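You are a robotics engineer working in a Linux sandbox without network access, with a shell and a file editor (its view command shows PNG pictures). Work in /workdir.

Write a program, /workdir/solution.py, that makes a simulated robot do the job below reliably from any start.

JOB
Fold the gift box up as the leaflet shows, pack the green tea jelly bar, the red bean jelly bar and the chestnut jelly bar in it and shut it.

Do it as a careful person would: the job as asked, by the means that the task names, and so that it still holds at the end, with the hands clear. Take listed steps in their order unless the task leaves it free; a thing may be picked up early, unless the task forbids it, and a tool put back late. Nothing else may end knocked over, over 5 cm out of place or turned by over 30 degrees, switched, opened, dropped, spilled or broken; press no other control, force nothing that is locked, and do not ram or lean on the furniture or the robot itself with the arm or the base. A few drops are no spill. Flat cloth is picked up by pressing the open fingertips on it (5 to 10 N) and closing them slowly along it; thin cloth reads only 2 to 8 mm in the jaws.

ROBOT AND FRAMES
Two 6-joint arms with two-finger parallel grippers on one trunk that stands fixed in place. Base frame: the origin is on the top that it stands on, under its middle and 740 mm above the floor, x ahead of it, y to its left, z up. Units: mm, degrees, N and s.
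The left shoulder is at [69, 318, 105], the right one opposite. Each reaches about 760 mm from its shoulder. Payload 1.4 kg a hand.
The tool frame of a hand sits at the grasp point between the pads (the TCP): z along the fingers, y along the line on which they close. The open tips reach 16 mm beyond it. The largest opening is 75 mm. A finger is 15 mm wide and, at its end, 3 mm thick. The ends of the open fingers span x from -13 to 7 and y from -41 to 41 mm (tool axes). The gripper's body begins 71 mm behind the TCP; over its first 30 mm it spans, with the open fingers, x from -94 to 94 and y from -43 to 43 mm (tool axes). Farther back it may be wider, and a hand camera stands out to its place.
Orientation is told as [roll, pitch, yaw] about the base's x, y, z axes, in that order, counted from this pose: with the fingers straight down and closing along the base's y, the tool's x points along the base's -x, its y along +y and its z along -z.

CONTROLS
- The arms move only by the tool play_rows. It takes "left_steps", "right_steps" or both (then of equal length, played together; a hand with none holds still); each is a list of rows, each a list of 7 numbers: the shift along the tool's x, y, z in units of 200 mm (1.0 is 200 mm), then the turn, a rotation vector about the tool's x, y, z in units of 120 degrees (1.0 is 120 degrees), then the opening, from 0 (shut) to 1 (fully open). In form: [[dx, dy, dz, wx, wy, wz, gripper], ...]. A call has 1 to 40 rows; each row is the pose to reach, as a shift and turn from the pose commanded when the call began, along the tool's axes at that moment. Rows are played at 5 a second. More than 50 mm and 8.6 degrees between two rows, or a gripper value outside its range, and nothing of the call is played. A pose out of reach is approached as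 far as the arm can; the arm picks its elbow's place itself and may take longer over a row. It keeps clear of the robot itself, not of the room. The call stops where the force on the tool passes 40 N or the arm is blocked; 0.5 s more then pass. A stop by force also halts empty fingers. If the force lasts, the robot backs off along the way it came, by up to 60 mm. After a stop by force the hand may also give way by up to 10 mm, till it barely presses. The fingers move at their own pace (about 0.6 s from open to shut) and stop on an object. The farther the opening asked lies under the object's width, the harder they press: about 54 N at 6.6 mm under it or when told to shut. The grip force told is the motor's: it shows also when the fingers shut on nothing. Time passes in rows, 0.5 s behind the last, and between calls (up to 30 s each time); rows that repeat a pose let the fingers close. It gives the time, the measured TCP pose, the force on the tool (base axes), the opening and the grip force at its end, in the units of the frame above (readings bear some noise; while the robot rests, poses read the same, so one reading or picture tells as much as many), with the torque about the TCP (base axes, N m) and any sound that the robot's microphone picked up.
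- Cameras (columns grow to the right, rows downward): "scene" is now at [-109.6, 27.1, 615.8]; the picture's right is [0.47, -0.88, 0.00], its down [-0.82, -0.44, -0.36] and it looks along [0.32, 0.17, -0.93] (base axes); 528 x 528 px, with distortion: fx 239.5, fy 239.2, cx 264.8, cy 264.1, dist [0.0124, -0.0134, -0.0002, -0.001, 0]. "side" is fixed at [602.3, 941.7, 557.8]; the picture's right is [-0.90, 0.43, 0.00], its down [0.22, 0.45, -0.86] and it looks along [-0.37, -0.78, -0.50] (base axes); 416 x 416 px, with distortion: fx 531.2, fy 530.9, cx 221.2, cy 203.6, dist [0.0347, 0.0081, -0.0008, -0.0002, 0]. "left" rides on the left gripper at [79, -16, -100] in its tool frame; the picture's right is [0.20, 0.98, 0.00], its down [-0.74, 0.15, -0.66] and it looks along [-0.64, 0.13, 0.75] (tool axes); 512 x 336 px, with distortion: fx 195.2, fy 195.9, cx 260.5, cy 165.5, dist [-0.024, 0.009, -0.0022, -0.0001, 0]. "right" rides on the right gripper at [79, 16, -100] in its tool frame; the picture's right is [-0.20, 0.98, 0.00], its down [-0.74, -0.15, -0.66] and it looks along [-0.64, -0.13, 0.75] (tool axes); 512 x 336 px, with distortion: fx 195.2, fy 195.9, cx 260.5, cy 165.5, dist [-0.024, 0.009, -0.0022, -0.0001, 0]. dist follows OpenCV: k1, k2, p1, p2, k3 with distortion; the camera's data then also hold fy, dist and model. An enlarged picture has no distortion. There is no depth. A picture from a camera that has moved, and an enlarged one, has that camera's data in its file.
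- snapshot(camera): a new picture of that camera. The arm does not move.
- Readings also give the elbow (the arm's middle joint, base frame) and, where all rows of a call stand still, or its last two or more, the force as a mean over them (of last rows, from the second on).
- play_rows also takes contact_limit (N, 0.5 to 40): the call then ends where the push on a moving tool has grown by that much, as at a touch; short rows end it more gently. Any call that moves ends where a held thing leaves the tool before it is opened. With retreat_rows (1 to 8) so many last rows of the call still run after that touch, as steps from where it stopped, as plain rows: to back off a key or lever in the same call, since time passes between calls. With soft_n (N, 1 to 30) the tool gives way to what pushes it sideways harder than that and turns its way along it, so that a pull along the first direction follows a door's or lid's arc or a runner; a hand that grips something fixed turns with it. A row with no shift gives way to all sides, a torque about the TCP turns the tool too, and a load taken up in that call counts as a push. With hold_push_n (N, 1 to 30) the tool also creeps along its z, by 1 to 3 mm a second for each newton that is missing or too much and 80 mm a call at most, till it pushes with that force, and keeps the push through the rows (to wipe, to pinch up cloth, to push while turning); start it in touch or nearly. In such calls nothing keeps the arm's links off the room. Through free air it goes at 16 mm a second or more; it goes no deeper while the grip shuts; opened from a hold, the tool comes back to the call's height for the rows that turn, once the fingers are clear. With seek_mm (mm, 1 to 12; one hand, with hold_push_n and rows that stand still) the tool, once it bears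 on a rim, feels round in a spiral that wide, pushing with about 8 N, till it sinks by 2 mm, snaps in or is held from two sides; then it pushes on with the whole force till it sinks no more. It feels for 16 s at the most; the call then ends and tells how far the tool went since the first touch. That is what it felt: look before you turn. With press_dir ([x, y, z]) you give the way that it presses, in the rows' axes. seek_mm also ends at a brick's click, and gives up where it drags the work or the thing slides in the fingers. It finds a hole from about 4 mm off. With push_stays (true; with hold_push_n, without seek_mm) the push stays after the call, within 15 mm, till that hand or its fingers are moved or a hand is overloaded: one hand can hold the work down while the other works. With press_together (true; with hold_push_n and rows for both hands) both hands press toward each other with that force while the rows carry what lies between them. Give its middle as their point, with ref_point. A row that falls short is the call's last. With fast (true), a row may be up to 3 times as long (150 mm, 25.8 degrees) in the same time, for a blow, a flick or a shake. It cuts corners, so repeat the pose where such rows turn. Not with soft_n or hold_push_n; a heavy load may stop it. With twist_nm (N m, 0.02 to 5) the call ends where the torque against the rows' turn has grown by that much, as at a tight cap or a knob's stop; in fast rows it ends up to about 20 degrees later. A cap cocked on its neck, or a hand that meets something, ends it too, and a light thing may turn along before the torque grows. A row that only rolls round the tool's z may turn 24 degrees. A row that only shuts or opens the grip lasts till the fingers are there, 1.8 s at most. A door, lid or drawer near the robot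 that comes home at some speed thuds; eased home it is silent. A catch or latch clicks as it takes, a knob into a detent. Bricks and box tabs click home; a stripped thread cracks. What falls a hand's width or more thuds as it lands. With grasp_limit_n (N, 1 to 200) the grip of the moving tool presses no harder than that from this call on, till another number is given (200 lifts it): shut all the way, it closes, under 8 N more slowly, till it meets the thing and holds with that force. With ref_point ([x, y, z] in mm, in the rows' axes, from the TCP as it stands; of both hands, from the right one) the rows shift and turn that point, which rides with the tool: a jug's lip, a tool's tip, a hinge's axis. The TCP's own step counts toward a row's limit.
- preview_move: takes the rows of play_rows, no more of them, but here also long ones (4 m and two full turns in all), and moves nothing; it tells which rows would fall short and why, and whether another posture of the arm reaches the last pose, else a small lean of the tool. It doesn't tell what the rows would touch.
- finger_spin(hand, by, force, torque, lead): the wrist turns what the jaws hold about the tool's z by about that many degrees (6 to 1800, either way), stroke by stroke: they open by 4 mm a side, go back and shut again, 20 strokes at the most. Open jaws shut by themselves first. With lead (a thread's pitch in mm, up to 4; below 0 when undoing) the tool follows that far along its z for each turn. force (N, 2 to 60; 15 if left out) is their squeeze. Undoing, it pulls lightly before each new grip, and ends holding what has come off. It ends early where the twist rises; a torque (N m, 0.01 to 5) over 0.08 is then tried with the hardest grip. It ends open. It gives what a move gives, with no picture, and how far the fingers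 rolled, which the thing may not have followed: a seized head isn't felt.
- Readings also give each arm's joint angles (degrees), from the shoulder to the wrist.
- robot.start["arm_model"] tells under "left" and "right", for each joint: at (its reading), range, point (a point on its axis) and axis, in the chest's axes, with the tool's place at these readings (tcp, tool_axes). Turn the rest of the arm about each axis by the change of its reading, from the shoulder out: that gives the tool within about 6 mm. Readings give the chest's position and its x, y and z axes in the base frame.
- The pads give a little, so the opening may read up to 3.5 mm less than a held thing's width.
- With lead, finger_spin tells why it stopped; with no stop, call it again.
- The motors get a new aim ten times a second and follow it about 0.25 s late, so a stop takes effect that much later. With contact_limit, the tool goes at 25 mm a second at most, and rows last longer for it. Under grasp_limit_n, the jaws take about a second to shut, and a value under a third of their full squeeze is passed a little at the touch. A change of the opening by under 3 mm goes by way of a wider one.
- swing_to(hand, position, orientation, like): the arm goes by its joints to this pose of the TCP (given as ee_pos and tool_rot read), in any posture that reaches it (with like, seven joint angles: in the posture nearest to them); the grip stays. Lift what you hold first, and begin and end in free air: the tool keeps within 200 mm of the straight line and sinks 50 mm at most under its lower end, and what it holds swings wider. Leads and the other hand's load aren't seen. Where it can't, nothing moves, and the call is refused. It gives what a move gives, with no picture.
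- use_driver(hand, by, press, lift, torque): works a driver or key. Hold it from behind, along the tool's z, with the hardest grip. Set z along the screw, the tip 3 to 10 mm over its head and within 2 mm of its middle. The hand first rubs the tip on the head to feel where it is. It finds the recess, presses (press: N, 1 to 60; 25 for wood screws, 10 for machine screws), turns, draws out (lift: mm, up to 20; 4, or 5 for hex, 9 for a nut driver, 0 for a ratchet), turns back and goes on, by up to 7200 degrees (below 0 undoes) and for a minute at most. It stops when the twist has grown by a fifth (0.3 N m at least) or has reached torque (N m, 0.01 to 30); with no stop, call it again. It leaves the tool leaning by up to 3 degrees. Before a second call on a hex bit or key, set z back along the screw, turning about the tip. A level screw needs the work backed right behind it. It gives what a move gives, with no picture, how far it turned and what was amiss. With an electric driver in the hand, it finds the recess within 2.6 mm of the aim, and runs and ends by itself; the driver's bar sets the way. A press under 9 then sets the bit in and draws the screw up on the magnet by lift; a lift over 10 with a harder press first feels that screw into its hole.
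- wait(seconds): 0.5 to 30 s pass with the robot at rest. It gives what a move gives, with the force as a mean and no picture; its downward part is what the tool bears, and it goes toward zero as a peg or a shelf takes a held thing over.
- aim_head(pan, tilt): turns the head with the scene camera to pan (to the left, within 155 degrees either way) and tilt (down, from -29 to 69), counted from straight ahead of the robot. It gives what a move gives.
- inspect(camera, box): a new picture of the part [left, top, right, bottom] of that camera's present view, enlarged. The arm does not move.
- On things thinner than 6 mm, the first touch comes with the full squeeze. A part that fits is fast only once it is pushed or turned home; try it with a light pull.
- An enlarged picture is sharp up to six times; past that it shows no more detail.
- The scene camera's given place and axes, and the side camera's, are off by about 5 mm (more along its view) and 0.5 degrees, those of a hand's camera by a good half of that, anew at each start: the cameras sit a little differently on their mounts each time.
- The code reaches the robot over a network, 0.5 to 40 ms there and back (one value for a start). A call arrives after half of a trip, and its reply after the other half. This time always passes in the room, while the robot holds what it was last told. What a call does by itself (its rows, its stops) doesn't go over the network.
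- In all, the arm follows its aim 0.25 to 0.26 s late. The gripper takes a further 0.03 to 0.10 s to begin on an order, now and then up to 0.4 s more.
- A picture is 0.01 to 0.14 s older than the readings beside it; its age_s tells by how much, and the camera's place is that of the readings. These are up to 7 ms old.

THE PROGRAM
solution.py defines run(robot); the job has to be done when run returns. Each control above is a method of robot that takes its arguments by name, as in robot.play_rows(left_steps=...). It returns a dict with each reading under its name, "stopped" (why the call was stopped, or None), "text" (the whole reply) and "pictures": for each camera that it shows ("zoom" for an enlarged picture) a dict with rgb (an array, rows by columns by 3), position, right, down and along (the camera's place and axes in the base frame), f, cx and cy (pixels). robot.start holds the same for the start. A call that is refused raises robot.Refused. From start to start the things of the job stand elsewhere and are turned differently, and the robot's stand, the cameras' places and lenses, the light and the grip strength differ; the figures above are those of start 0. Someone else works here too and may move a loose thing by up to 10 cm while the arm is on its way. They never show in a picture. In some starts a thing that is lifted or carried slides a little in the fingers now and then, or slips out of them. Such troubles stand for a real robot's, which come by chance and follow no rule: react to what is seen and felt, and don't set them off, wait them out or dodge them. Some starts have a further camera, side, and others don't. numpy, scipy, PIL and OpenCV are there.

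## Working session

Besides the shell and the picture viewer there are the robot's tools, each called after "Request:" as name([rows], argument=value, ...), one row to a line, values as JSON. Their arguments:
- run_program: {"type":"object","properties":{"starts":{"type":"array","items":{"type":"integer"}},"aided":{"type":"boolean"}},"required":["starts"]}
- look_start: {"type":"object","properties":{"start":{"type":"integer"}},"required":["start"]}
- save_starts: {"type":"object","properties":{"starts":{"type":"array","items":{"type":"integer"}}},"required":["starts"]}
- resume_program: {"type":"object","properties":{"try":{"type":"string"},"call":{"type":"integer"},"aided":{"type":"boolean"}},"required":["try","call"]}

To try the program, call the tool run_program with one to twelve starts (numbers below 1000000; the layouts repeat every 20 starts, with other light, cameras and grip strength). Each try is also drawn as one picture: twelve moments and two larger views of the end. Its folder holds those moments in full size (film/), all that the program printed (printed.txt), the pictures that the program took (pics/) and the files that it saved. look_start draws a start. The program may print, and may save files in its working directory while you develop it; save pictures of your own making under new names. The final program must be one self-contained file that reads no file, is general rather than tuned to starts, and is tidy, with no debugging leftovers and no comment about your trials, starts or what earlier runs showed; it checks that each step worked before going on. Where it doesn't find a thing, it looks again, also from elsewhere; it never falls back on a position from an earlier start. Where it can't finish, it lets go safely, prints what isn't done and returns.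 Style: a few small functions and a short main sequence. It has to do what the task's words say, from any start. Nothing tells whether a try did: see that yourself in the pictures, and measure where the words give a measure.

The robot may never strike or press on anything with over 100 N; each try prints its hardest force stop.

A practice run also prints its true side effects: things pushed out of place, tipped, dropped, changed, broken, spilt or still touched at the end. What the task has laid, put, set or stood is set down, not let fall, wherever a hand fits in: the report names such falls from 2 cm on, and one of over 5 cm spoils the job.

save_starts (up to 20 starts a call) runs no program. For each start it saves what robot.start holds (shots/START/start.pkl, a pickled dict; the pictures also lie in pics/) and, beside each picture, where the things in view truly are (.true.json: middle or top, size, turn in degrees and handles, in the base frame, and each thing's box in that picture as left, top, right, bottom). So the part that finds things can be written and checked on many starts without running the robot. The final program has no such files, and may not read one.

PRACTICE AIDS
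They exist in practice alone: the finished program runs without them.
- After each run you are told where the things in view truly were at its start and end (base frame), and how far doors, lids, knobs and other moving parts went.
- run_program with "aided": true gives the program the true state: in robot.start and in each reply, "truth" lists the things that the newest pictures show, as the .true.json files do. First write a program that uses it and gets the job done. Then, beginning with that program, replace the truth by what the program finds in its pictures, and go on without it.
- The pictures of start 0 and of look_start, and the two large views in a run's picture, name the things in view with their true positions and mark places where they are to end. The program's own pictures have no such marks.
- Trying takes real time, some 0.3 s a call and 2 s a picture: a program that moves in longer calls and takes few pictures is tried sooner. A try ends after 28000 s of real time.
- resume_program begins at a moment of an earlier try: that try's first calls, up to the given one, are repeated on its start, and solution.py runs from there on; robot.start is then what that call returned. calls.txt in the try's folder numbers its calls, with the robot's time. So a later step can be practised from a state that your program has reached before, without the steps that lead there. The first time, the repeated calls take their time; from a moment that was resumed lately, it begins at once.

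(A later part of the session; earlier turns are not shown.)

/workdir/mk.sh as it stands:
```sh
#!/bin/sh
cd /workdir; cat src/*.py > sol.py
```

Request:
run_program(starts=[90,91,92], aided=true)

```text
start 90: the program ran to its end; ended at 224 s after 145 calls; force stops 0; side effects: none; picture: runs/093_start90/film.png
truly, at the start (base frame, mm): gift box middle [208.0, 73.0, 1.0], turned 68.0 degrees; green tea jelly bar middle [220.0, 541.0, 13.0], turned -174.0 degrees; gift box inside top [205.0, 75.0, 2.0], turned 68.0 degrees; red bean jelly bar middle [224.0, 469.0, 13.0], turned 179.0 degrees; chestnut jelly bar middle [228.0, 397.0, 13.0], turned -175.0 degrees; sweets tray middle [224.0, 469.0, 6.0], turned -177.0 degrees; gift box left front ear middle [239.0, -66.0, 1.0], turned to -0.0 degrees (shut 90.0, open 0.0); gift box left inner wall middle [142.0, -92.0, 1.0], turned to 0.0 degrees (shut 90.0, open 0.0); gift box left wall top middle [152.0, -66.0, 1.0], turned to 0.0 degrees (shut 90.0, open 0.0); gift box left outer wall middle [163.0, -40.0, 1.0], turned to -0.0 degrees (shut 90.0, open 0.0); gift box front wall middle [284.0, 42.0, 1.0], turned to 0.0 degrees (shut 90.0, open 0.0); gift box right inner wall middle [275.0, 238.0, 1.0], turned to 0.0 degrees (shut 90.0, open 0.0); gift box right lid wing middle [95.0, 234.0, 1.0], turned to 0.0 degrees (shut 90.0, open 0.0); gift box right back ear middle [178.0, 213.0, 1.0], turned to 0.0 degrees (shut 90.0, open 0.0); gift box right wall top middle [265.0, 212.0, 1.0], turned to 0.0 degrees (shut 90.0, open 0.0); gift box left back ear middle [90.0, -6.0, 1.0], turned to 0.0 degrees (shut 90.0, open 0.0)
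truly, at the end (base frame, mm): gift box middle [208.0, 73.0, 1.0], turned 68.0 degrees; green tea jelly bar middle [220.0, 541.0, 13.0], turned -174.0 degrees; gift box inside top [205.0, 75.0, 2.0], turned 68.0 degrees; red bean jelly bar middle [224.0, 469.0, 13.0], turned 179.0 degrees; chestnut jelly bar middle [228.0, 397.0, 13.0], turned -175.0 degrees; gift box right inner wall middle [275.0, 238.0, 1.0], turned to 0.0 degrees (shut 90.0, open 0.0); gift box right wall top middle [265.0, 212.0, 1.0], turned to 0.0 degrees (shut 90.0, open 0.0); gift box left front ear middle [239.0, -66.0, 1.0], turned to -0.0 degrees (shut 90.0, open 0.0); gift box right outer wall middle [254.0, 186.0, 1.0], turned to 0.0 degrees (shut 90.0, open 0.0); gift box right front ear middle [327.0, 152.0, 1.0], turned to -0.0 degrees (shut 90.0, open 0.0); gift box right back ear middle [178.0, 213.0, 1.0], turned to 0.0 degrees (shut 90.0, open 0.0); gift box left inner wall middle [142.0, -92.0, 1.0], turned to 0.0 degrees (shut 90.0, open 0.0); sweets tray middle [224.0, 469.0, 6.0], turned -177.0 degrees; gift box left wall top middle [152.0, -66.0, 1.0], turned to 0.0 degrees (shut 90.0, open 0.0); gift box left outer wall middle [163.0, -40.0, 1.0], turned to -0.0 degrees (shut 90.0, open 0.0); gift box front wall middle [284.0, 42.0, 1.0], turned to 0.0 degrees (shut 90.0, open 0.0)
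truly, parts that move: gift box left front ear turns from 90 (shut) to 0 (open) degrees: -0 at the start, -0 to -0 on the way, -0 at the end; gift box left inner wall turns from 90 (shut) to 0 (open) degrees: 0 at the start, 0 to 0 on the way, 0 at the end; gift box left wall top turns from 90 (shut) to 0 (open) degrees: 0 at the start, 0 to 0 on the way, 0 at the end; gift box left outer wall turns from 90 (shut) to 0 (open) degrees: -0 at the start, -0 to -0 on the way, -0 at the end; gift box front wall turns from 90 (shut) to 0 (open) degrees: 0 at the start, 0 to 0 on the way, 0 at the end; gift box right inner wall turns from 90 (shut) to 0 (open) degrees: 0 at the start, 0 to 0 on the way, 0 at the end; gift box right lid wing turns from 90 (shut) to 0 (open) degrees: 0 at the start, 0 to 0 on the way, 0 at the end; gift box right back ear turns from 90 (shut) to 0 (open) degrees: 0 at the start, 0 to 0 on the way, 0 at the end

0@2 cal [-0.5  0.1  0.2 -0.7  2.3 -0.1] [-15.   2.  -2.] 7
 cal [-0.1 -0.1  0.2 -6.   0.1 12.5] [-24.   6. -58.] 1
 (200,79,158) -0 -1 1Trying to find the card and the tray: the right camera does not see the card where the head does
 cal [-0.1 -0.   0.7 -1.   2.3  0.3] [-13.   3.  -0.] 7
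 (200,79,158) -0 -1 1Trying to find the card and the tray: a pose was out of reach
 cal [-0.2  0.   0.6 -1.   2.3  0.2] [-13.   3.   0.] 7
 (200,79,158) -0 -1 1Trying to find the card and the tray: a pose was out of reach
Giving up (it has failed three times). Not done: find the card and the tray, push the tray out of the way, fold the front wall, turn the card round, fold the back wall, fold the left ears, fold the right ears, lock the right side, lock the left side, fetch the tray, pack the green tea bar

start 91: the program ran to its end; ended at 548 s after 244 calls; force stops 0; side effects: none; picture: runs/093_start91/film.png
truly, at the start (base frame, mm): gift box middle [201.0, 118.0, 1.0], turned 109.0 degrees; green tea jelly bar middle [83.0, 497.0, 13.0], turned -103.0 degrees; gift box inside top [197.0, 116.0, 2.0], turned 109.0 degrees; red bean jelly bar middle [153.0, 477.0, 13.0], turned -110.0 degrees; chestnut jelly bar middle [222.0, 458.0, 13.0], turned -104.0 degrees; gift box right front ear middle [237.0, 256.0, 1.0], turned to -0.0 degrees (shut 90.0, open 0.0); gift box front wall middle [278.0, 145.0, 1.0], turned to 0.0 degrees (shut 90.0, open 0.0); gift box right outer wall middle [160.0, 233.0, 1.0], turned to 0.0 degrees (shut 90.0, open 0.0); gift box right wall top middle [151.0, 259.0, 1.0], turned to 0.0 degrees (shut 90.0, open 0.0); gift box right inner wall middle [142.0, 286.0, 1.0], turned to 0.0 degrees (shut 90.0, open 0.0); gift box left front ear middle [316.0, 33.0, 1.0], turned to -0.0 degrees (shut 90.0, open 0.0); gift box left inner wall middle [260.0, -50.0, 1.0], turned to 0.0 degrees (shut 90.0, open 0.0); sweets tray middle [153.0, 477.0, 6.0], turned -106.0 degrees; gift box left wall top middle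 [250.0, -24.0, 1.0], turned to 0.0 degrees (shut 90.0, open 0.0); gift box right back ear middle [86.0, 202.0, 1.0], turned to 0.0 degrees (shut 90.0, open 0.0); gift box left outer wall middle [241.0, 3.0, 1.0], turned to -0.0 degrees (shut 90.0, open 0.0)
truly, at the end (base frame, mm): gift box middle [273.0, -1.0, 1.0], turned -89.0 degrees; green tea jelly bar middle [282.0, -44.0, 11.0], turned -179.0 degrees; gift box inside top [277.0, -1.0, 2.0], turned -89.0 degrees; red bean jelly bar middle [153.0, 477.0, 13.0], turned -110.0 degrees; chestnut jelly bar middle [222.0, 458.0, 13.0], turned -104.0 degrees; gift box left lid wing middle [330.0, 106.0, 110.0], turned to 0.2 degrees (shut 90.0, open 0.0); gift box right lid wing middle [333.0, -107.0, 110.0], turned to 0.3 degrees (shut 90.0, open 0.0); gift box left wall top middle [271.0, 92.0, 53.0], turned to 89.1 degrees (shut 90.0, open 0.0); gift box right wall top middle [274.0, -95.0, 53.0], turned to 89.0 degrees (shut 90.0, open 0.0); gift box left outer wall middle [271.0, 95.0, 27.0], turned to 89.5 degrees (shut 90.0, open 0.0); gift box left back ear middle [303.0, 93.0, 26.0], turned to 89.5 degrees (shut 90.0, open 0.0); gift box right outer wall middle [274.0, -97.0, 27.0], turned to 89.5 degrees (shut 90.0, open 0.0); gift box left inner wall middle [271.0, 90.0, 28.0], turned to 91.3 degrees (shut 90.0, open 0.0); gift box right back ear middle [307.0, -94.0, 26.0], turned to 89.5 degrees (shut 90.0, open 0.0); gift box right inner wall middle [274.0, -93.0, 28.0], turned to 91.0 degrees (shut 90.0, open 0.0); gift box left front ear middle [240.0, 92.0, 25.0], turned to 89.5 degrees (shut 90.0, open 0.0)
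truly, parts that move: gift box right front ear turns from 90 (shut) to 0 (open) degrees: -0 at the start, -18.3 to 150.5 on the way, 89.5 at the end; gift box front wall turns from 90 (shut) to 0 (open) degrees: 0 at the start, 0 to 145.6 on the way, 90 at the end; gift box right outer wall turns from 90 (shut) to 0 (open) degrees: 0 at the start, 0 to 90.5 on the way, 89.5 at the end; gift box right wall top turns from 90 (shut) to 0 (open) degrees: 0 at the start, 0 to 101.3 on the way, 89 at the end; gift box right inner wall turns from 90 (shut) to 0 (open) degrees: 0 at the start, 0 to 105.3 on the way, 91 at the end; gift box left front ear turns from 90 (shut) to 0 (open) degrees: -0 at the start, -18.3 to 149.8 on the way, 89.5 at the end; gift box left inner wall turns from 90 (shut) to 0 (open) degrees: 0 at the start, 0 to 105.9 on the way, 91.3 at the end; gift box left wall top turns from 90 (shut) to 0 (open) degrees: 0 at the start, -0.8 to 98.7 on the way, 89.1 at the end

0@2 cal [-1.3 -0.6  1.1  6.1 -1.5 -1.1] [31.  0. -6.] 8
 cal [-0.7  0.1  0.4  1.9  0.8 -1. ] [ 8.  3. -5.] 7
 (205,119,-160) -1 -0 -1 (205,120,-160) -1 -1 -0
1@48 (205,120,-160) -1 -1 -0
2@52 (280,63,-161) -0 0 -1 (279,63,-160) 89 -0 0 =89
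3@77 (248,2,-68) 88 0 -0 (245,1,-0) 87 0 -0 (245,1,-0) 87 0 -1
4@100 (244,0,-1) 88 90 2 =90
5@113 (275,1,0) 87 75 1 =89 =89
6@133 (276,2,1) 88 74 1 =87 =88
7@152 (277,2,1) 90 89 0 =89 =90 =90
8@178 !#189 stopped in row 2 (left hand): the held thing left the tool; the comman
 (277,2,1) 91 89 0 =90 =90 =90
9@202 (277,2,1) 91 89 -0
10@206 !#213 stopped in row 3 (left hand): the held thing left the tool; the comman
The green tea bar is looked for again: stopped in row 3 (left hand): the held thing left the tool; the commanded pose is now the measured one
 (278,2,1) 90 89 -0The box is folded, packed and shut.

start 92: the program ran to its end; ended at 555 s after 243 calls; force stops 0; side effects: none; picture: runs/093_start92/film.png
truly, at the start (base frame, mm): gift box middle [205.0, 58.0, 1.0], turned 67.0 degrees; green tea jelly bar middle [173.0, 409.0, 13.0], turned -5.0 degrees; gift box inside top [202.0, 60.0, 2.0], turned 67.0 degrees; red bean jelly bar middle [182.0, 480.0, 13.0], turned -12.0 degrees; chestnut jelly bar middle [192.0, 551.0, 13.0], turned -6.0 degrees; gift box right inner wall middle [274.0, 223.0, 1.0], turned to 0.0 degrees (shut 90.0, open 0.0); gift box right wall top middle [263.0, 197.0, 1.0], turned to 0.0 degrees (shut 90.0, open 0.0); gift box right front ear middle [325.0, 136.0, 1.0], turned to -0.0 degrees (shut 90.0, open 0.0); gift box right outer wall middle [252.0, 171.0, 1.0], turned to 0.0 degrees (shut 90.0, open 0.0); gift box right back ear middle [176.0, 198.0, 1.0], turned to 0.0 degrees (shut 90.0, open 0.0); gift box left front ear middle [234.0, -82.0, 1.0], turned to -0.0 degrees (shut 90.0, open 0.0); sweets tray middle [182.0, 480.0, 6.0], turned -8.0 degrees; gift box front wall middle [281.0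, 27.0, 1.0], turned to 0.0 degrees (shut 90.0, open 0.0); gift box right lid wing middle [94.0, 220.0, 1.0], turned to 0.0 degrees (shut 90.0, open 0.0); gift box left inner wall middle [137.0, -106.0, 1.0], turned to 0.0 degrees (shut 90.0, open 0.0); gift box left wall top middle [147.0, -81.0, 1.0], turned to 0.0 degrees (shut 90.0, open 0.0)
truly, at the end (base frame, mm): gift box middle [272.0, -2.0, 1.0], turned -90.0 degrees; green tea jelly bar middle [278.0, -45.0, 11.0], turned 0.0 degrees; gift box inside top [276.0, -2.0, 2.0], turned -90.0 degrees; red bean jelly bar middle [182.0, 480.0, 13.0], turned -12.0 degrees; chestnut jelly bar middle [192.0, 551.0, 13.0], turned -6.0 degrees; gift box right lid wing middle [331.0, -109.0, 110.0], turned to 0.3 degrees (shut 90.0, open 0.0); gift box left lid wing middle [332.0, 105.0, 110.0], turned to 0.1 degrees (shut 90.0, open 0.0); gift box right wall top middle [272.0, -95.0, 53.0], turned to 88.7 degrees (shut 90.0, open 0.0); gift box left wall top middle [272.0, 92.0, 53.0], turned to 88.7 degrees (shut 90.0, open 0.0); gift box right outer wall middle [272.0, -98.0, 27.0], turned to 89.5 degrees (shut 90.0, open 0.0); gift box left outer wall middle [272.0, 94.0, 27.0], turned to 89.5 degrees (shut 90.0, open 0.0); gift box right back ear middle [304.0, -95.0, 26.0], turned to 89.5 degrees (shut 90.0, open 0.0); gift box left back ear middle [305.0, 92.0, 26.0], turned to 89.5 degrees (shut 90.0, open 0.0); gift box left inner wall middle [272.0, 90.0, 28.0], turned to 91.8 degrees (shut 90.0, open 0.0); gift box right inner wall middle [272.0, -93.0, 28.0], turned to 91.3 degrees (shut 90.0, open 0.0); gift box left front ear middle [240.0, 92.0, 26.0], turned to 89.5 degrees (shut 90.0, open 0.0)
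truly, parts that move: gift box right inner wall turns from 90 (shut) to 0 (open) degrees: 0 at the start, 0 to 107.1 on the way, 91.3 at the end; gift box right wall top turns from 90 (shut) to 0 (open) degrees: 0 at the start, 0 to 102.2 on the way, 88.7 at the end; gift box right front ear turns from 90 (shut) to 0 (open) degrees: -0 at the start, -12.7 to 149.8 on the way, 89.5 at the end; gift box right outer wall turns from 90 (shut) to 0 (open) degrees: 0 at the start, 0 to 90.5 on the way, 89.5 at the end; gift box right back ear turns from 90 (shut) to 0 (open) degrees: 0 at the start, -23.5 to 147.2 on the way, 89.5 at the end; gift box left front ear turns from 90 (shut) to 0 (open) degrees: -0 at the start, -12.7 to 154.2 on the way, 89.5 at the end; gift box front wall turns from 90 (shut) to 0 (open) degrees: 0 at the start, 0 to 143.8 on the way, 89 at the end; gift box right lid wing turns from 90 (shut) to 0 (open) degrees: 0 at the start, 0 to 0.3 on the way, 0.3 at the end

0@2 cal [-0.2 -0.2  0.6  1.2  2.3 -3.4] [ 4. -7. -3.] 7
 cal [-0.8  0.7 -0.3 -2.1 -1.1 -6.4] [-12.   2.  -4.] 7
 (205,59,158) -0 -1 1 (205,59,158) -0 -1 1
1@48 (205,59,158) -0 -1 1
2@52 (280,45,156) 0 -1 1 (280,46,155) 86 -1 1 =86
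3@77 (236,9,-69) 86 0 -0 (239,4,-1) 86 0 -0 (239,4,-1) 86 0 -1
4@101 (238,4,-1) 86 90 2 =90
5@114 (272,2,-0) 86 77 0 =90 =86
6@134 (271,1,-0) 87 75 0 =88 =88
7@153 (271,1,-0) 90 88 0 =90 =90 =90
8@179 !#189 stopped in row 10 (left hand): the held thing left the tool; the comma
 !#191 stopped in row 2 (left hand): the held thing left the tool; the comman
 (272,-0,0) 89 89 -0 =90 =90 =90
9@204 (272,-0,0) 90 89 -0
10@208The green tea bar is looked for again: a pose was out of reach
 (272,-0,0) 90 89 -0The box is folded, packed and shut.
```

```bash
cd /workdir; ./mk.sh; cp sol.py solution.py; cmp sol.py tmp/sol_090.py && echo same; wc -l solution.py; ls runs | tail -20
```

```text
same
1489 solution.py
086_start79
086_start99
087_start119
087_start139
087_start99
088_start139
089_start99
090_start159
090_start90
090_start91
090_start92
090_start93
090_start94
090_start95
090_start96
090_start97
090_start98
093_start90
093_start91
093_start92
```

```bash
cd /workdir; sed -n 1,520p solution.py
```

```text
"""Fold the gift box, pack the three jelly bars and shut the lid.

Lengths are in mm, angles in degrees, forces in N. Poses at the box are given in its own
frame: X toward the lid, Y toward the hand that works, z up from the table.
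"""
import re
from contextlib import suppress
from dataclasses import dataclass, field, replace
from itertools import product

import cv2
import numpy as np
from scipy.ndimage import gaussian_filter, gaussian_filter1d
from scipy.spatial.transform import Rotation

LEFT, RIGHT = HANDS = 'left', 'right'
SIDE = {LEFT: 1, RIGHT: -1}
OTHER = {LEFT: RIGHT, RIGHT: LEFT}
JOINTS = [0, 1, 3, 4, 5, 6]
STIFFNESS = np.array([80, 80, 80, 10, 10, 10]) * 1000.0
WRIST_STOP = 81
FINGERTIP = np.array([-3.0, 0, 16])


class Trouble(Exception):
    """A step did not work."""


# ---------------------------------------------------------------- geometry

def vec(*values):
    return np.array(values, float)


def cos_sin(angle):
    return np.cos(np.radians(angle)), np.sin(np.radians(angle))


def turn(vector):
    return Rotation.from_rotvec(np.asarray(vector, float), degrees=True).as_matrix()


def turn_of(matrix):
    return Rotation.from_matrix(matrix).as_rotvec(degrees=True)


def unit(vectors):
    return vectors / (np.linalg.norm(vectors, axis=-1, keepdims=True) + 1e-9)


def wrap(angle):
    return (angle + 180) % 360 - 180


def ramp(at, knots):
    """A function that interpolates its arguments, one for each knot, at the given place."""
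    return lambda *values: np.interp(at, knots, values)


@dataclass
class Way:
    """A waypoint: where a fingertip is, how the tool lies, the opening and the push.

    pad 0 means the point between the tips, +1 and -1 the tip of one finger.
    """
    point: np.ndarray
    axes: np.ndarray
    width: float = 0
    force: np.ndarray = field(default_factory=lambda: np.zeros(3))
    pad: float = 0

    @property
    def tip(self):
        return self.axes @ (FINGERTIP + vec(0, self.pad * self.width / 2, 0))

    def toward(self, other, share):
        def mix(a, b):
            return a + (b - a) * share
        axes = self.axes @ turn(turn_of(self.axes.T @ other.axes) * share)
        return Way(mix(self.point, other.point), axes, mix(self.width, other.width),
                   mix(self.force, other.force), mix(self.pad, other.pad))

    def moved(self, shift=(0, 0, 0)):
        """The same without its push, shifted."""
        return replace(self, point=self.point + shift, force=np.zeros(3))

    def drawn(self, distance):
        return self.moved(-distance * self.axes[:, 2])

    def opened(self, width):
        """The same with the fingers opened about their middle."""
        middle = self.point - self.tip + self.axes @ FINGERTIP
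        return Way(middle, self.axes, width)


class Frame:
    """A place on the table, in which waypoints are given mirrored for the two hands."""

    def __init__(self, x, y, yaw):
        self.x, self.y, self.yaw = x, y, yaw
        self.origin, self.axes = vec(x, y, 0), turn([0, 0, yaw])

    def along(self, hand, x, y, z):
        return self.axes @ vec(x, SIDE[hand] * y, z)

    def at(self, hand, x, y, z):
        return self.origin + self.along(hand, x, y, z)

    def way(self, hand, place, lean=(0, 0), camera=90, width=0, force=(0, 0, 0), pad=0, pitch=0):
        """lean tips the wrist toward X and Y; camera is the bearing of the tool's camera side."""
        side = SIDE[hand]
        axes = (turn([0, -pitch, 0]) @ turn([-side * lean[1], lean[0], 0])
                @ turn([0, 0, side * camera]) @ np.diag([1.0, -1, -1]))
        return Way(self.at(hand, *place), self.axes @ axes, width, self.along(hand, *force), side * pad)


# ---------------------------------------------------------------- arms

class Arm:
    """Kinematics of one arm, with the errors of its readings (joints and place) and of its camera mount."""

    def __init__(self, start, hand):
        model, chest = start['arm_model'][hand], np.array(start['chest position'])
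        self.zero = np.array(model['at'])[JOINTS]
        self.limits = np.array(model['range'])[JOINTS]
        self.joint_axes = unit(np.array(model['axis'])[JOINTS])
        self.joint_points = np.array(model['point'])[JOINTS] + chest
        self.tcp = np.array(model['tcp']) + chest
        self.tool = Rotation.from_matrix(np.array(model['tool_axes']).T).as_matrix()
        self.camera = vec(91, -16 * SIDE[hand], -128)
        self.offsets, self.shift, self.mount = np.zeros(6), np.zeros(3), np.zeros(6)

    def chain(self, joints):
        """TCP, tool axes, and the direction of and a point on each joint's axis."""
        axes, shift, lines = np.eye(3), np.zeros(3), []
        steps = turn(self.joint_axes * (joints - self.zero)[:, None])
        for axis, point, step in zip(self.joint_axes, self.joint_points, steps):
            lines.append((axes @ axis, axes @ point + shift))
            axes, shift = axes @ step, shift + axes @ (point - step @ point)
        return axes @ self.tcp + shift, axes @ self.tool, *np.array(lines).transpose(1, 0, 2)

    def forward(self, joints):
        """TCP, tool axes and Jacobian (shift, then turn, per radian)."""
        tcp, axes, directions, points = self.chain(joints)
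        return tcp, axes, np.vstack([np.cross(directions, tcp - points).T, directions.T])

    def inverse(self, tcp, axes, joints):
        for _ in range(60):
            now, now_axes, jacobian = self.forward(joints)
            error = np.r_[tcp - now, 200 * np.radians(turn_of(axes @ now_axes.T))]
            if np.linalg.norm(error) < 0.05:
                break
            jacobian[3:] *= 200
            step = np.degrees(np.linalg.solve(jacobian.T @ jacobian + 25 * np.eye(6), jacobian.T @ error))
            joints = joints + step * min(1, 20 / np.abs(step).max())
        return joints

    def posture(self, way):
        """The joint angles at a waypoint, wherever the arm is now."""
        x, y, _ = way.point - self.joint_points[0]
        return wrap(self.inverse(way.point - way.tip, way.axes, vec(-np.degrees(np.arctan2(y, x)), 10, 110, 55, 90, 0)))

    def room(self, way):
        """How far the arm at a waypoint is from its joints' limits, and its camera from foot, pole and upper arm."""
        joints, camera = self.posture(way), way.point + way.axes @ self.camera
        foot, shoulder, elbow, *_ = self.chain(joints)[3]
        slack = np.r_[joints - self.limits[:, 0], self.limits[:, 1] - joints, 163 - joints[2]]
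        return min(2 * slack.min(), np.linalg.norm((camera - foot)[:2]) - 100,
                   np.hypot(camera[0] + 0.2 * camera[2], camera[1]) - 80,
                   np.linalg.norm(camera - np.linspace(shoulder, elbow, 12), axis=1).min() - 73)

    def true_joints(self, tcp, axes, joints):
        """The joint angles at which the arm truly is when it gives these readings."""
        return self.inverse(tcp + self.shift, axes, joints) + self.offsets

    def command(self, way, joints):
        """The joint angles at a waypoint, and the pose to command for the soft arm to rest there with its push.

        Where the wrist would meet its stop, the tool leans less.
        """
        for _ in range(6):
            joints = self.inverse(way.point - way.tip, way.axes, joints)
            jacobian, excess = self.forward(joints)[2], joints[3] - min(self.offsets[3], 0) - WRIST_STOP
            if excess < 0.3:
                break
            way = replace(way, axes=turn(-0.7 * excess * jacobian[3:, 3]) @ way.axes)
        torque = jacobian.T @ np.r_[way.force, np.cross(way.tip, way.force)]
        tcp, axes, _ = self.forward(joints + np.degrees(torque / STIFFNESS) - self.offsets)
        return joints, (tcp - self.shift, axes)


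class Rig:
    """Both arms, moved through waypoints."""

    def __init__(self, robot):
        self.robot, self.reading, self.clicks, self.carrying = robot, dict(robot.start), 0, False
        self.arms = {hand: Arm(robot.start, hand) for hand in HANDS}
        self.ways = {hand: Way(None, None, self.width(hand)) for hand in HANDS}
        self.commands = {}
        self.settle()

    def call(self, control, **arguments):
        try:
            reply = getattr(self.robot, control)(**arguments)
        except self.robot.Refused as refusal:
            raise Trouble(str(refusal)) from refusal
        self.reading.update(reply)
        self.clicks += sum(line.count('click') for line in reply['text'].splitlines() if 'heard' in line)
        return reply

    def width(self, hand):
        return self.reading[hand + '_gripper_width']

    def read_pose(self, hand):
        """TCP, tool axes and joint angles as they are read."""
        axes = Rotation.from_euler('xyz', self.reading[hand + '_tool_rot'], degrees=True).as_matrix()
        return (np.array(self.reading[hand + '_ee_pos']), axes @ np.diag([-1.0, 1, -1]),
                np.array(self.reading[hand + '_joint angles'])[JOINTS])

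    def joints(self, hand):
        return self.arms[hand].true_joints(*self.read_pose(hand))

    def where(self, hand):
        """The waypoint at which the hand truly is."""
        tcp, axes, _ = self.arms[hand].forward(self.joints(hand))
        return Way(tcp + axes @ FINGERTIP, axes, self.ways[hand].width)

    def settle(self):
        """Take the measured poses as the commanded ones, as the robot does after a stop."""
        for hand in HANDS:
            self.commands[hand], self.ways[hand] = self.read_pose(hand)[:2], self.where(hand)

    def leg(self, hand, start, goal, count):
        """So many rows from a row to a waypoint. A row is a waypoint, its joint angles and the pose to command."""
        rows = [start]
        for share in np.linspace(0, 1, count + 1)[1:]:
            way = start[0].toward(goal, share)
            rows.append((way, *self.arms[hand].command(way, rows[-1][1])))
        return rows

    def spread(self, paths, step):
        """Cut the paths into rows that the robot takes, in time with each other."""
        def size(one, two):
            (way, _, (tcp, axes)), (goal, _, (end, end_axes)) = one, two
            length = np.linalg.norm(goal.point - way.point) + 2 * np.linalg.norm(goal.force - way.force)
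            return max(length / step, abs(goal.width - way.width) / step,
                       np.linalg.norm(end - tcp) / 42, np.linalg.norm(turn_of(axes.T @ end_axes)) / 7.3)

        rows = {hand: [(self.ways[hand], self.joints(hand), self.commands[hand])] for hand in paths}
        for index in range(max(map(len, paths.values()))):
            count = 1
            for _ in range(4):
                legs = {hand: self.leg(hand, rows[hand][-1], path[min(index, len(path) - 1)], count)
                        for hand, path in paths.items()}
                longest = max(size(*pair) for leg in legs.values() for pair in zip(leg, leg[1:]))
                if longest < (1.15 if count > 1 else 1):
                    break
                count = int(np.ceil(count * longest))
            for hand in paths:
                rows[hand] += legs[hand][1:]
        return {hand: [(way, pose) for way, _, pose in some[1:]] for hand, some in rows.items()}

    def play(self, rows, **options):
        """Play as many of the rows as one call takes; returns how many that were and the reply."""
        steps = {}
        for hand in rows:
            tcp, axes = self.commands[hand]
            steps[hand] = np.array([[*axes.T @ (point - tcp) / 200, *turn_of(axes.T @ tool) / 120, way.width / 75]
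                                    for way, (point, tool) in rows[hand][:40]])
        far = np.any([np.linalg.norm(step[:, 3:6], axis=1) > 0.9 for step in steps.values()], axis=0)
        count = far.argmax() if far.any() else len(far)
        reply = self.call('play_rows', **{hand + '_steps': steps[hand][:count].tolist() for hand in rows}, **options)
        for hand in rows:
            self.ways[hand], self.commands[hand] = rows[hand][count - 1]
        return count, reply

    def move(self, paths, step=40, rest=0, **options):
        """Move through the waypoints of one or both hands, by so many mm a row, then rest."""
        rows = {hand: some + some[-1:] * rest for hand, some in self.spread(paths, step).items()}
        while any(rows.values()):
            count, reply = self.play(rows, **options)
            if reply['stopped'] or 'out of reach' in reply['text']:
                goals = {hand: [way for way, _ in some] for hand, some in rows.items()}
                kept = {hand: [way] for hand, way in self.ways.items() if hand not in rows}
                self.settle()
                if 'left the tool' not in (reply['stopped'] or '') or self.carrying:
                    raise Trouble(reply['stopped'] or 'a pose was out of reach')
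                row = int(re.search(r'row (\d+)', reply['stopped']).group(1))
                return self.move({**kept, **{hand: ways[row - 1:] for hand, ways in goals.items()}}, step, **options)
            rows = {hand: some[count:] for hand, some in rows.items()}

    def go(self, hand, *ways, **options):
        self.move({hand: ways}, **options)

    def swing(self, hand, goal):
        """Waypoints along which the joints turn evenly to the goal, while the height changes evenly too."""
        arm, ways = self.arms[hand], []
        heights = np.linspace(self.ways[hand].point[2], goal.point[2], 7)
        for joints, height in list(zip(np.linspace(self.joints(hand), arm.posture(goal), 7), heights))[1:]:
            tcp, axes, _ = arm.forward(joints)
            ways.append(Way(vec(*(tcp + axes @ FINGERTIP)[:2], height), axes, goal.width))
        return ways


# ---------------------------------------------------------------- the card and how it is seen

def card_panels():
    """For each panel of the flat card: its parent, a point on its crease, the crease's axis, its outline."""
    def both(half):
        return half + [(x, -y) for x, y in reversed(half)]

    panels = {
        'floor': (None, (0, 0), (0, 0), both([(56, 95.5), (-56, 95.5)])),
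        'front': ('floor', (-56, 0), (0, 1), both([(-56, 93), (-107.5, 93), (-107.5, 10.5), (-100, 7.5), (-97, 1)])),
        'back': ('floor', (56, 0), (0, -1), both([(56, 93), (107.5, 93)])),
        'lid': ('back', (107.5, 0), (0, -1), both([(107.5, 88), (216, 88)])),
        'tuck': ('lid', (216, 0), (0, -1), both([(216, 83), (241, 83), (252, 80), (260, 72), (263, 61)])),
    }
    ear = [(58, 93), (58, 141), (62, 144.5), (90.5, 144.5), (104, 120), (106, 93)]
    wing = [(109.5, 88), (110.5, 94), (114, 101), (121, 109), (131, 117), (143, 124.5),
            (155, 131), (196, 131), (212, 88)]
    for hand, side in SIDE.items():
        for name, parent, outline in (
                ('front ear', 'front', [(-x, y) for x, y in ear]), ('back ear', 'back', ear), ('wing', 'lid', wing),
                ('side', 'floor', [(56.5, 95.5), (56.5, 147), (-56.5, 147), (-56.5, 95.5)]),
                ('rim', f'{hand} side', [(54, 147), (53.7, 152), (-53.7, 152), (-54, 147)]),
                ('lining', f'{hand} rim', [(53.7, 152), (51, 202), (-51, 202), (-53.7, 152)])):
            outline = [(x, side * y) for x, y in outline]
            panels[f'{hand} {name}'] = parent, (0, outline[0][1]), (side, 0), outline
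    return panels


def card_tables():
    """A map of the flat card (two pixels to the mm) and points along its panels' outlines."""
    chart, samples = np.full((1200, 1200), 255, np.uint8), []
    for index, (*_, outline) in enumerate(PANELS.values()):
        corners = np.array(outline, float)
        cv2.fillPoly(chart, [np.int32(corners * 2 + 600)], index)
        for a, b in zip(corners, np.roll(corners, -1, axis=0)):
            count = int(np.linalg.norm(b - a) / 4)
            samples += [(index, *a + (b - a) * (k + 0.5) / count, 1, *unit(b - a), 0) for k in range(count)]
    samples = np.array(samples)
    return chart, samples[:, 0].astype(int), samples[:, 1:4], samples[:, 4:]


PANELS = card_panels()
CHART, EDGE_PANEL, EDGE_POINT, EDGE_DIRECTION = card_tables()


def fold(angles):
    """Turn and shift of every panel of the card folded by these angles."""
    placed = {None: (np.eye(3), np.zeros(3))}
    creases = turn([vec(*axis, 0) * angles.get(name, 0) for name, (_, _, axis, _) in PANELS.items()])
    for (name, (parent, point, _, _)), crease in zip(PANELS.items(), creases):
        (axes, shift), point = placed[parent], vec(*point, 1)
        placed[name] = axes @ crease, shift + axes @ (point - crease @ point)
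    return [np.array([placed[name][k] for name in PANELS]) for k in (0, 1)]


def first_panel(eye, points, turns, shifts):
    """The first panel on the line of sight through each point, or -1."""
    eyes = np.einsum('kji,kj->ki', turns, eye - shifts)[:, None]
    rays = np.einsum('kji,nj->kni', turns, points - eye)
    depth = (1 - eyes[..., 2]) / (rays[..., 2] + 1e-9)
    spot = np.clip((eyes + depth[..., None] * rays) * 2 + 600.5, 0, 1199).astype(int)
    hit = (CHART[spot[..., 1], spot[..., 0]] == np.arange(len(turns))[:, None]) & (depth > 0)
    return np.where(hit.any(axis=0), np.where(hit, depth, np.inf).argmin(axis=0), -1)


def edges_in_sight(eye, angles):
    """The edges that show from the eye: panel, flat point, flat point just outside, whether it is an outline."""
    turns, shifts = fold(angles)
    axes = turns[EDGE_PANEL]
    points = np.einsum('nij,nj->ni', axes, EDGE_POINT) + shifts[EDGE_PANEL]
    across = unit(np.cross(points - eye, np.einsum('nij,nj->ni', axes, EDGE_DIRECTION)))
    one, two = (first_panel(eye, points + gap * across, turns, shifts) for gap in (2.5, -2.5))
    beyond = np.where(one == EDGE_PANEL, two, one)
    across = np.einsum('nji,nj->ni', axes, across * np.where(one == EDGE_PANEL, -1, 1)[:, None])
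    facing = turns[:, :, 2] * np.sign(((eye - shifts) * turns[:, :, 2]).sum(axis=1))[:, None]
    bent = (facing[EDGE_PANEL] * facing[beyond]).sum(axis=1) < 0.8
    steep = (unit(eye - points)[:, 2] > 0.38) | (points[:, 2] > 5)
    seen = ((one == EDGE_PANEL) != (two == EDGE_PANEL)) & ((beyond < 0) | bent) & steep
    flat = EDGE_POINT + np.sign(across) * vec(0, 0, 1) * (beyond < 0)[:, None]
    return EDGE_PANEL[seen], flat[seen], (flat + across)[seen], beyond[seen] < 0


class View:
    """A picture with its camera; tone holds how card-like (not wood-like) and how bright each pixel is."""

    def __init__(self, picture, shading=1, grain=1):
        self.picture, self.rgb = picture, picture['rgb']
        self.eye = np.array(picture['position'], float)
        self.axes = Rotation.from_matrix(np.array([picture[k] for k in ('right', 'down', 'along')]).T).as_matrix()
        red, green, blue = cv2.split(np.log(self.rgb.astype(np.float32) + 12))
        pale, bright = (green + blue) / 2 - red, (red + green + blue) / 3
        dark = cv2.erode(cv2.GaussianBlur(bright, (0, 0), 1), np.ones((3, 3))) < np.percentile(bright, 85) - 0.9
        pale[dark] = np.percentile(pale[~dark], 90)
        self.tone = cv2.merge([pale, shading * bright])
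        self.grain, blurs = grain, (0.7, 1.8 * grain, 2.5 * grain)
        self.crisp, self.soft, self.hazy = (cv2.GaussianBlur(self.tone, (0, 0), blur) for blur in blurs)
        colour = cv2.merge([(green - red) * 40 + 28, (green - blue) * 40 + 10, bright * 10 - 22])
        self.colour = np.clip(cv2.GaussianBlur(colour, (0, 0), 1), 0, 39).astype(int)

    def correct(self, change, pivot, shift):
        self.eye, self.axes = pivot + change @ (self.eye - pivot) + shift, change @ self.axes
        return self

    def pixels(self, points):
        local = (points - self.eye) @ self.axes
        x, y = (local[..., k] / np.maximum(local[..., 2], 0.45 * np.linalg.norm(local, axis=-1)) for k in (0, 1))
        k1, k2, p1, p2, k3 = self.picture.get('dist', [0] * 5)
        r = x * x + y * y
        scale = 1 + r * (k1 + r * (k2 + r * k3))
        x, y = x * scale + 2 * p1 * x * y + p2 * (r + 2 * x * x), y * scale + 2 * p2 * x * y + p1 * (r + 2 * y * y)
        f = self.picture['f']
        return np.stack([f * x + self.picture['cx'], self.picture.get('fy', f) * y + self.picture['cy']], axis=-1)

    def inside(self, pixels):
        return ((pixels > 4) & (pixels < vec(*self.rgb.shape[1::-1]) - 5)).all(axis=-1)


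def sample(image, pixels):
    return cv2.remap(image, pixels.astype(np.float32), None, cv2.INTER_LINEAR, borderMode=cv2.BORDER_REPLICATE)


def edge_strength(change, outline):
    """How much a change of tone across an edge, from inside to outside, looks like the card's (0 to 1)."""
    power = (np.maximum(-change[..., 0], 0) * outline / 0.06) ** 2 + (change[..., 1] / 0.3) ** 2
    return power / (1 + power)


class CardFit:
    """The card's model laid on a view.

    Its state is a turn about the pivot, a shift, and the angles of the loose creases.
    """

    def __init__(self, view, frame, angles, pivot, spread, loose=None):
        self.view, self.frame, self.pivot, self.given, self.loose = view, frame, pivot, angles, loose or {}
        self.spread = vec(*spread, *self.loose.values())
        self.state = np.zeros(len(self.spread))
        self.information, self.quality = None, 0

    def angles(self, state):
        return {**self.given, **{name: self.given[name] + change for name, change in zip(self.loose, state[6:])}}

    def to_world(self, points, states):
        points = points @ self.frame.axes.T + self.frame.origin - self.pivot
        return points @ np.swapaxes(turn(states[..., :3]), -1, -2) + self.pivot + states[..., None, 3:6]

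    def edges(self, state):
        eye = self.pivot + (self.view.eye - self.pivot - state[3:6]) @ turn(state[:3])
        return edges_in_sight((eye - self.frame.origin) @ self.frame.axes, self.angles(state))

    def project(self, panels, flat, state, poses=None):
        turns, shifts = fold(self.angles(state))
        points = np.einsum('nij,nj->ni', turns[panels], flat) + shifts[panels]
        return self.view.pixels(self.to_world(points, state if poses is None else poses))

    def scores(self, tone, gap, state, poses, every=1):
        """The summed edge strength with the card in each of these poses."""
        panels, flat, outer, outline = (part[::every] for part in self.edges(state))
        normal = gap * self.view.grain * unit(self.project(panels, outer, state) - self.project(panels, flat, state))
        pixels = self.project(panels, flat, state, poses)
        strength = edge_strength(sample(tone, pixels + normal) - sample(tone, pixels - normal), outline)
        return ((strength - 0.2 - 0.2 * outline) * self.view.inside(pixels)).sum(axis=-1)

    def covered(self):
        """Which pixels the card covers."""
        outlines = [vec(*outline) for *_, outline in PANELS.values()]
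        panels, flat = np.repeat(range(len(outlines)), [len(outline) for outline in outlines]), np.vstack(outlines)
        corners = np.int32(self.project(panels, np.c_[flat, np.ones(len(flat))], self.state) * 8)
        mask = np.zeros(self.view.rgb.shape[:2], np.uint8)
        for panel in range(len(outlines)):
            cv2.fillPoly(mask, [corners[panels == panel]], 1, shift=3)
        return mask

    def learn_colours(self):
        """Rate each pixel by its colour, from like the card as it lies now (1) to like its surroundings (-1)."""
        mask, cells = self.covered(), tuple(np.moveaxis(self.view.colour, -1, 0))
        counts = []
        for part in (mask, cv2.dilate(mask, np.ones((81, 81))) - mask):
            count = np.zeros((40, 40, 40))
            np.add.at(count, cells, part / max(part.sum(), 1))
            counts.append(gaussian_filter(count, 0.7))
        self.likeness = np.float32((counts[0] - counts[1]) / (counts[0] + counts[1] + 1e-5))[cells]

    def cover_score(self):
        return 0.02 / self.view.grain ** 2 * np.sum(self.likeness * self.covered())

    def full_score(self):
        return self.cover_score() + self.scores(self.view.soft, 3, self.state, self.state[None, :6])[0]

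    def match_edges(self, reach):
        """For each edge point: the gap to the strongest edge in reach, its strength, and how the state moves it."""
        panels, flat, outer, outline = self.edges(self.state)
        pixels = self.project(panels, flat, self.state)
        normal = unit(self.project(panels, outer, self.state) - pixels)
        steps = np.arange(-reach - 2, reach + 2.1, 0.25)
        profile = sample(self.view.crisp, pixels[:, None] + steps[:, None] * normal[:, None])
        strength = edge_strength(14 * gaussian_filter1d(profile, 3, axis=1, order=1)[:, 8:-8], outline[:, None])
        peak, inside = strength.argmax(axis=1), self.view.inside(pixels)
        found = strength.max(axis=1) * inside * (peak > 0) * (peak < strength.shape[1] - 1)
        self.quality = ((found > 0.15) & (np.abs(steps[8 + peak]) < 1.5)).sum() / max(inside.sum(), 60)
        slopes = [((self.project(panels, flat, self.state + nudge / 100) - pixels) * normal).sum(axis=1) * 100
                  for nudge in np.eye(len(self.state))]
        return steps[8 + peak], found, np.transpose(slopes)

    def found_frame(self):
        origin, ahead = self.to_world(vec((0, 0, 0), (1, 0, 0)), self.state)
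        return Frame(*origin[:2], np.degrees(np.arctan2(*(ahead - origin)[1::-1])))


def search_pose(fits, count):
    """Find the fits' shared pose roughly, among random ones and then among ever nearer neighbours of the best."""
    random, spread = np.random.default_rng(0), fits[0].spread[:6]
    poses = fits[0].state[:6] + random.normal(size=(count, 6)) * spread * 0.8
    for shrink in 0.3 * 0.65 ** np.arange(7):
        scores = np.concatenate([sum(fit.scores(fit.view.hazy, 3.5, fit.state, part, 2) for fit in fits)
                                 for part in np.array_split(poses, len(poses) // 2000 + 1)])
```

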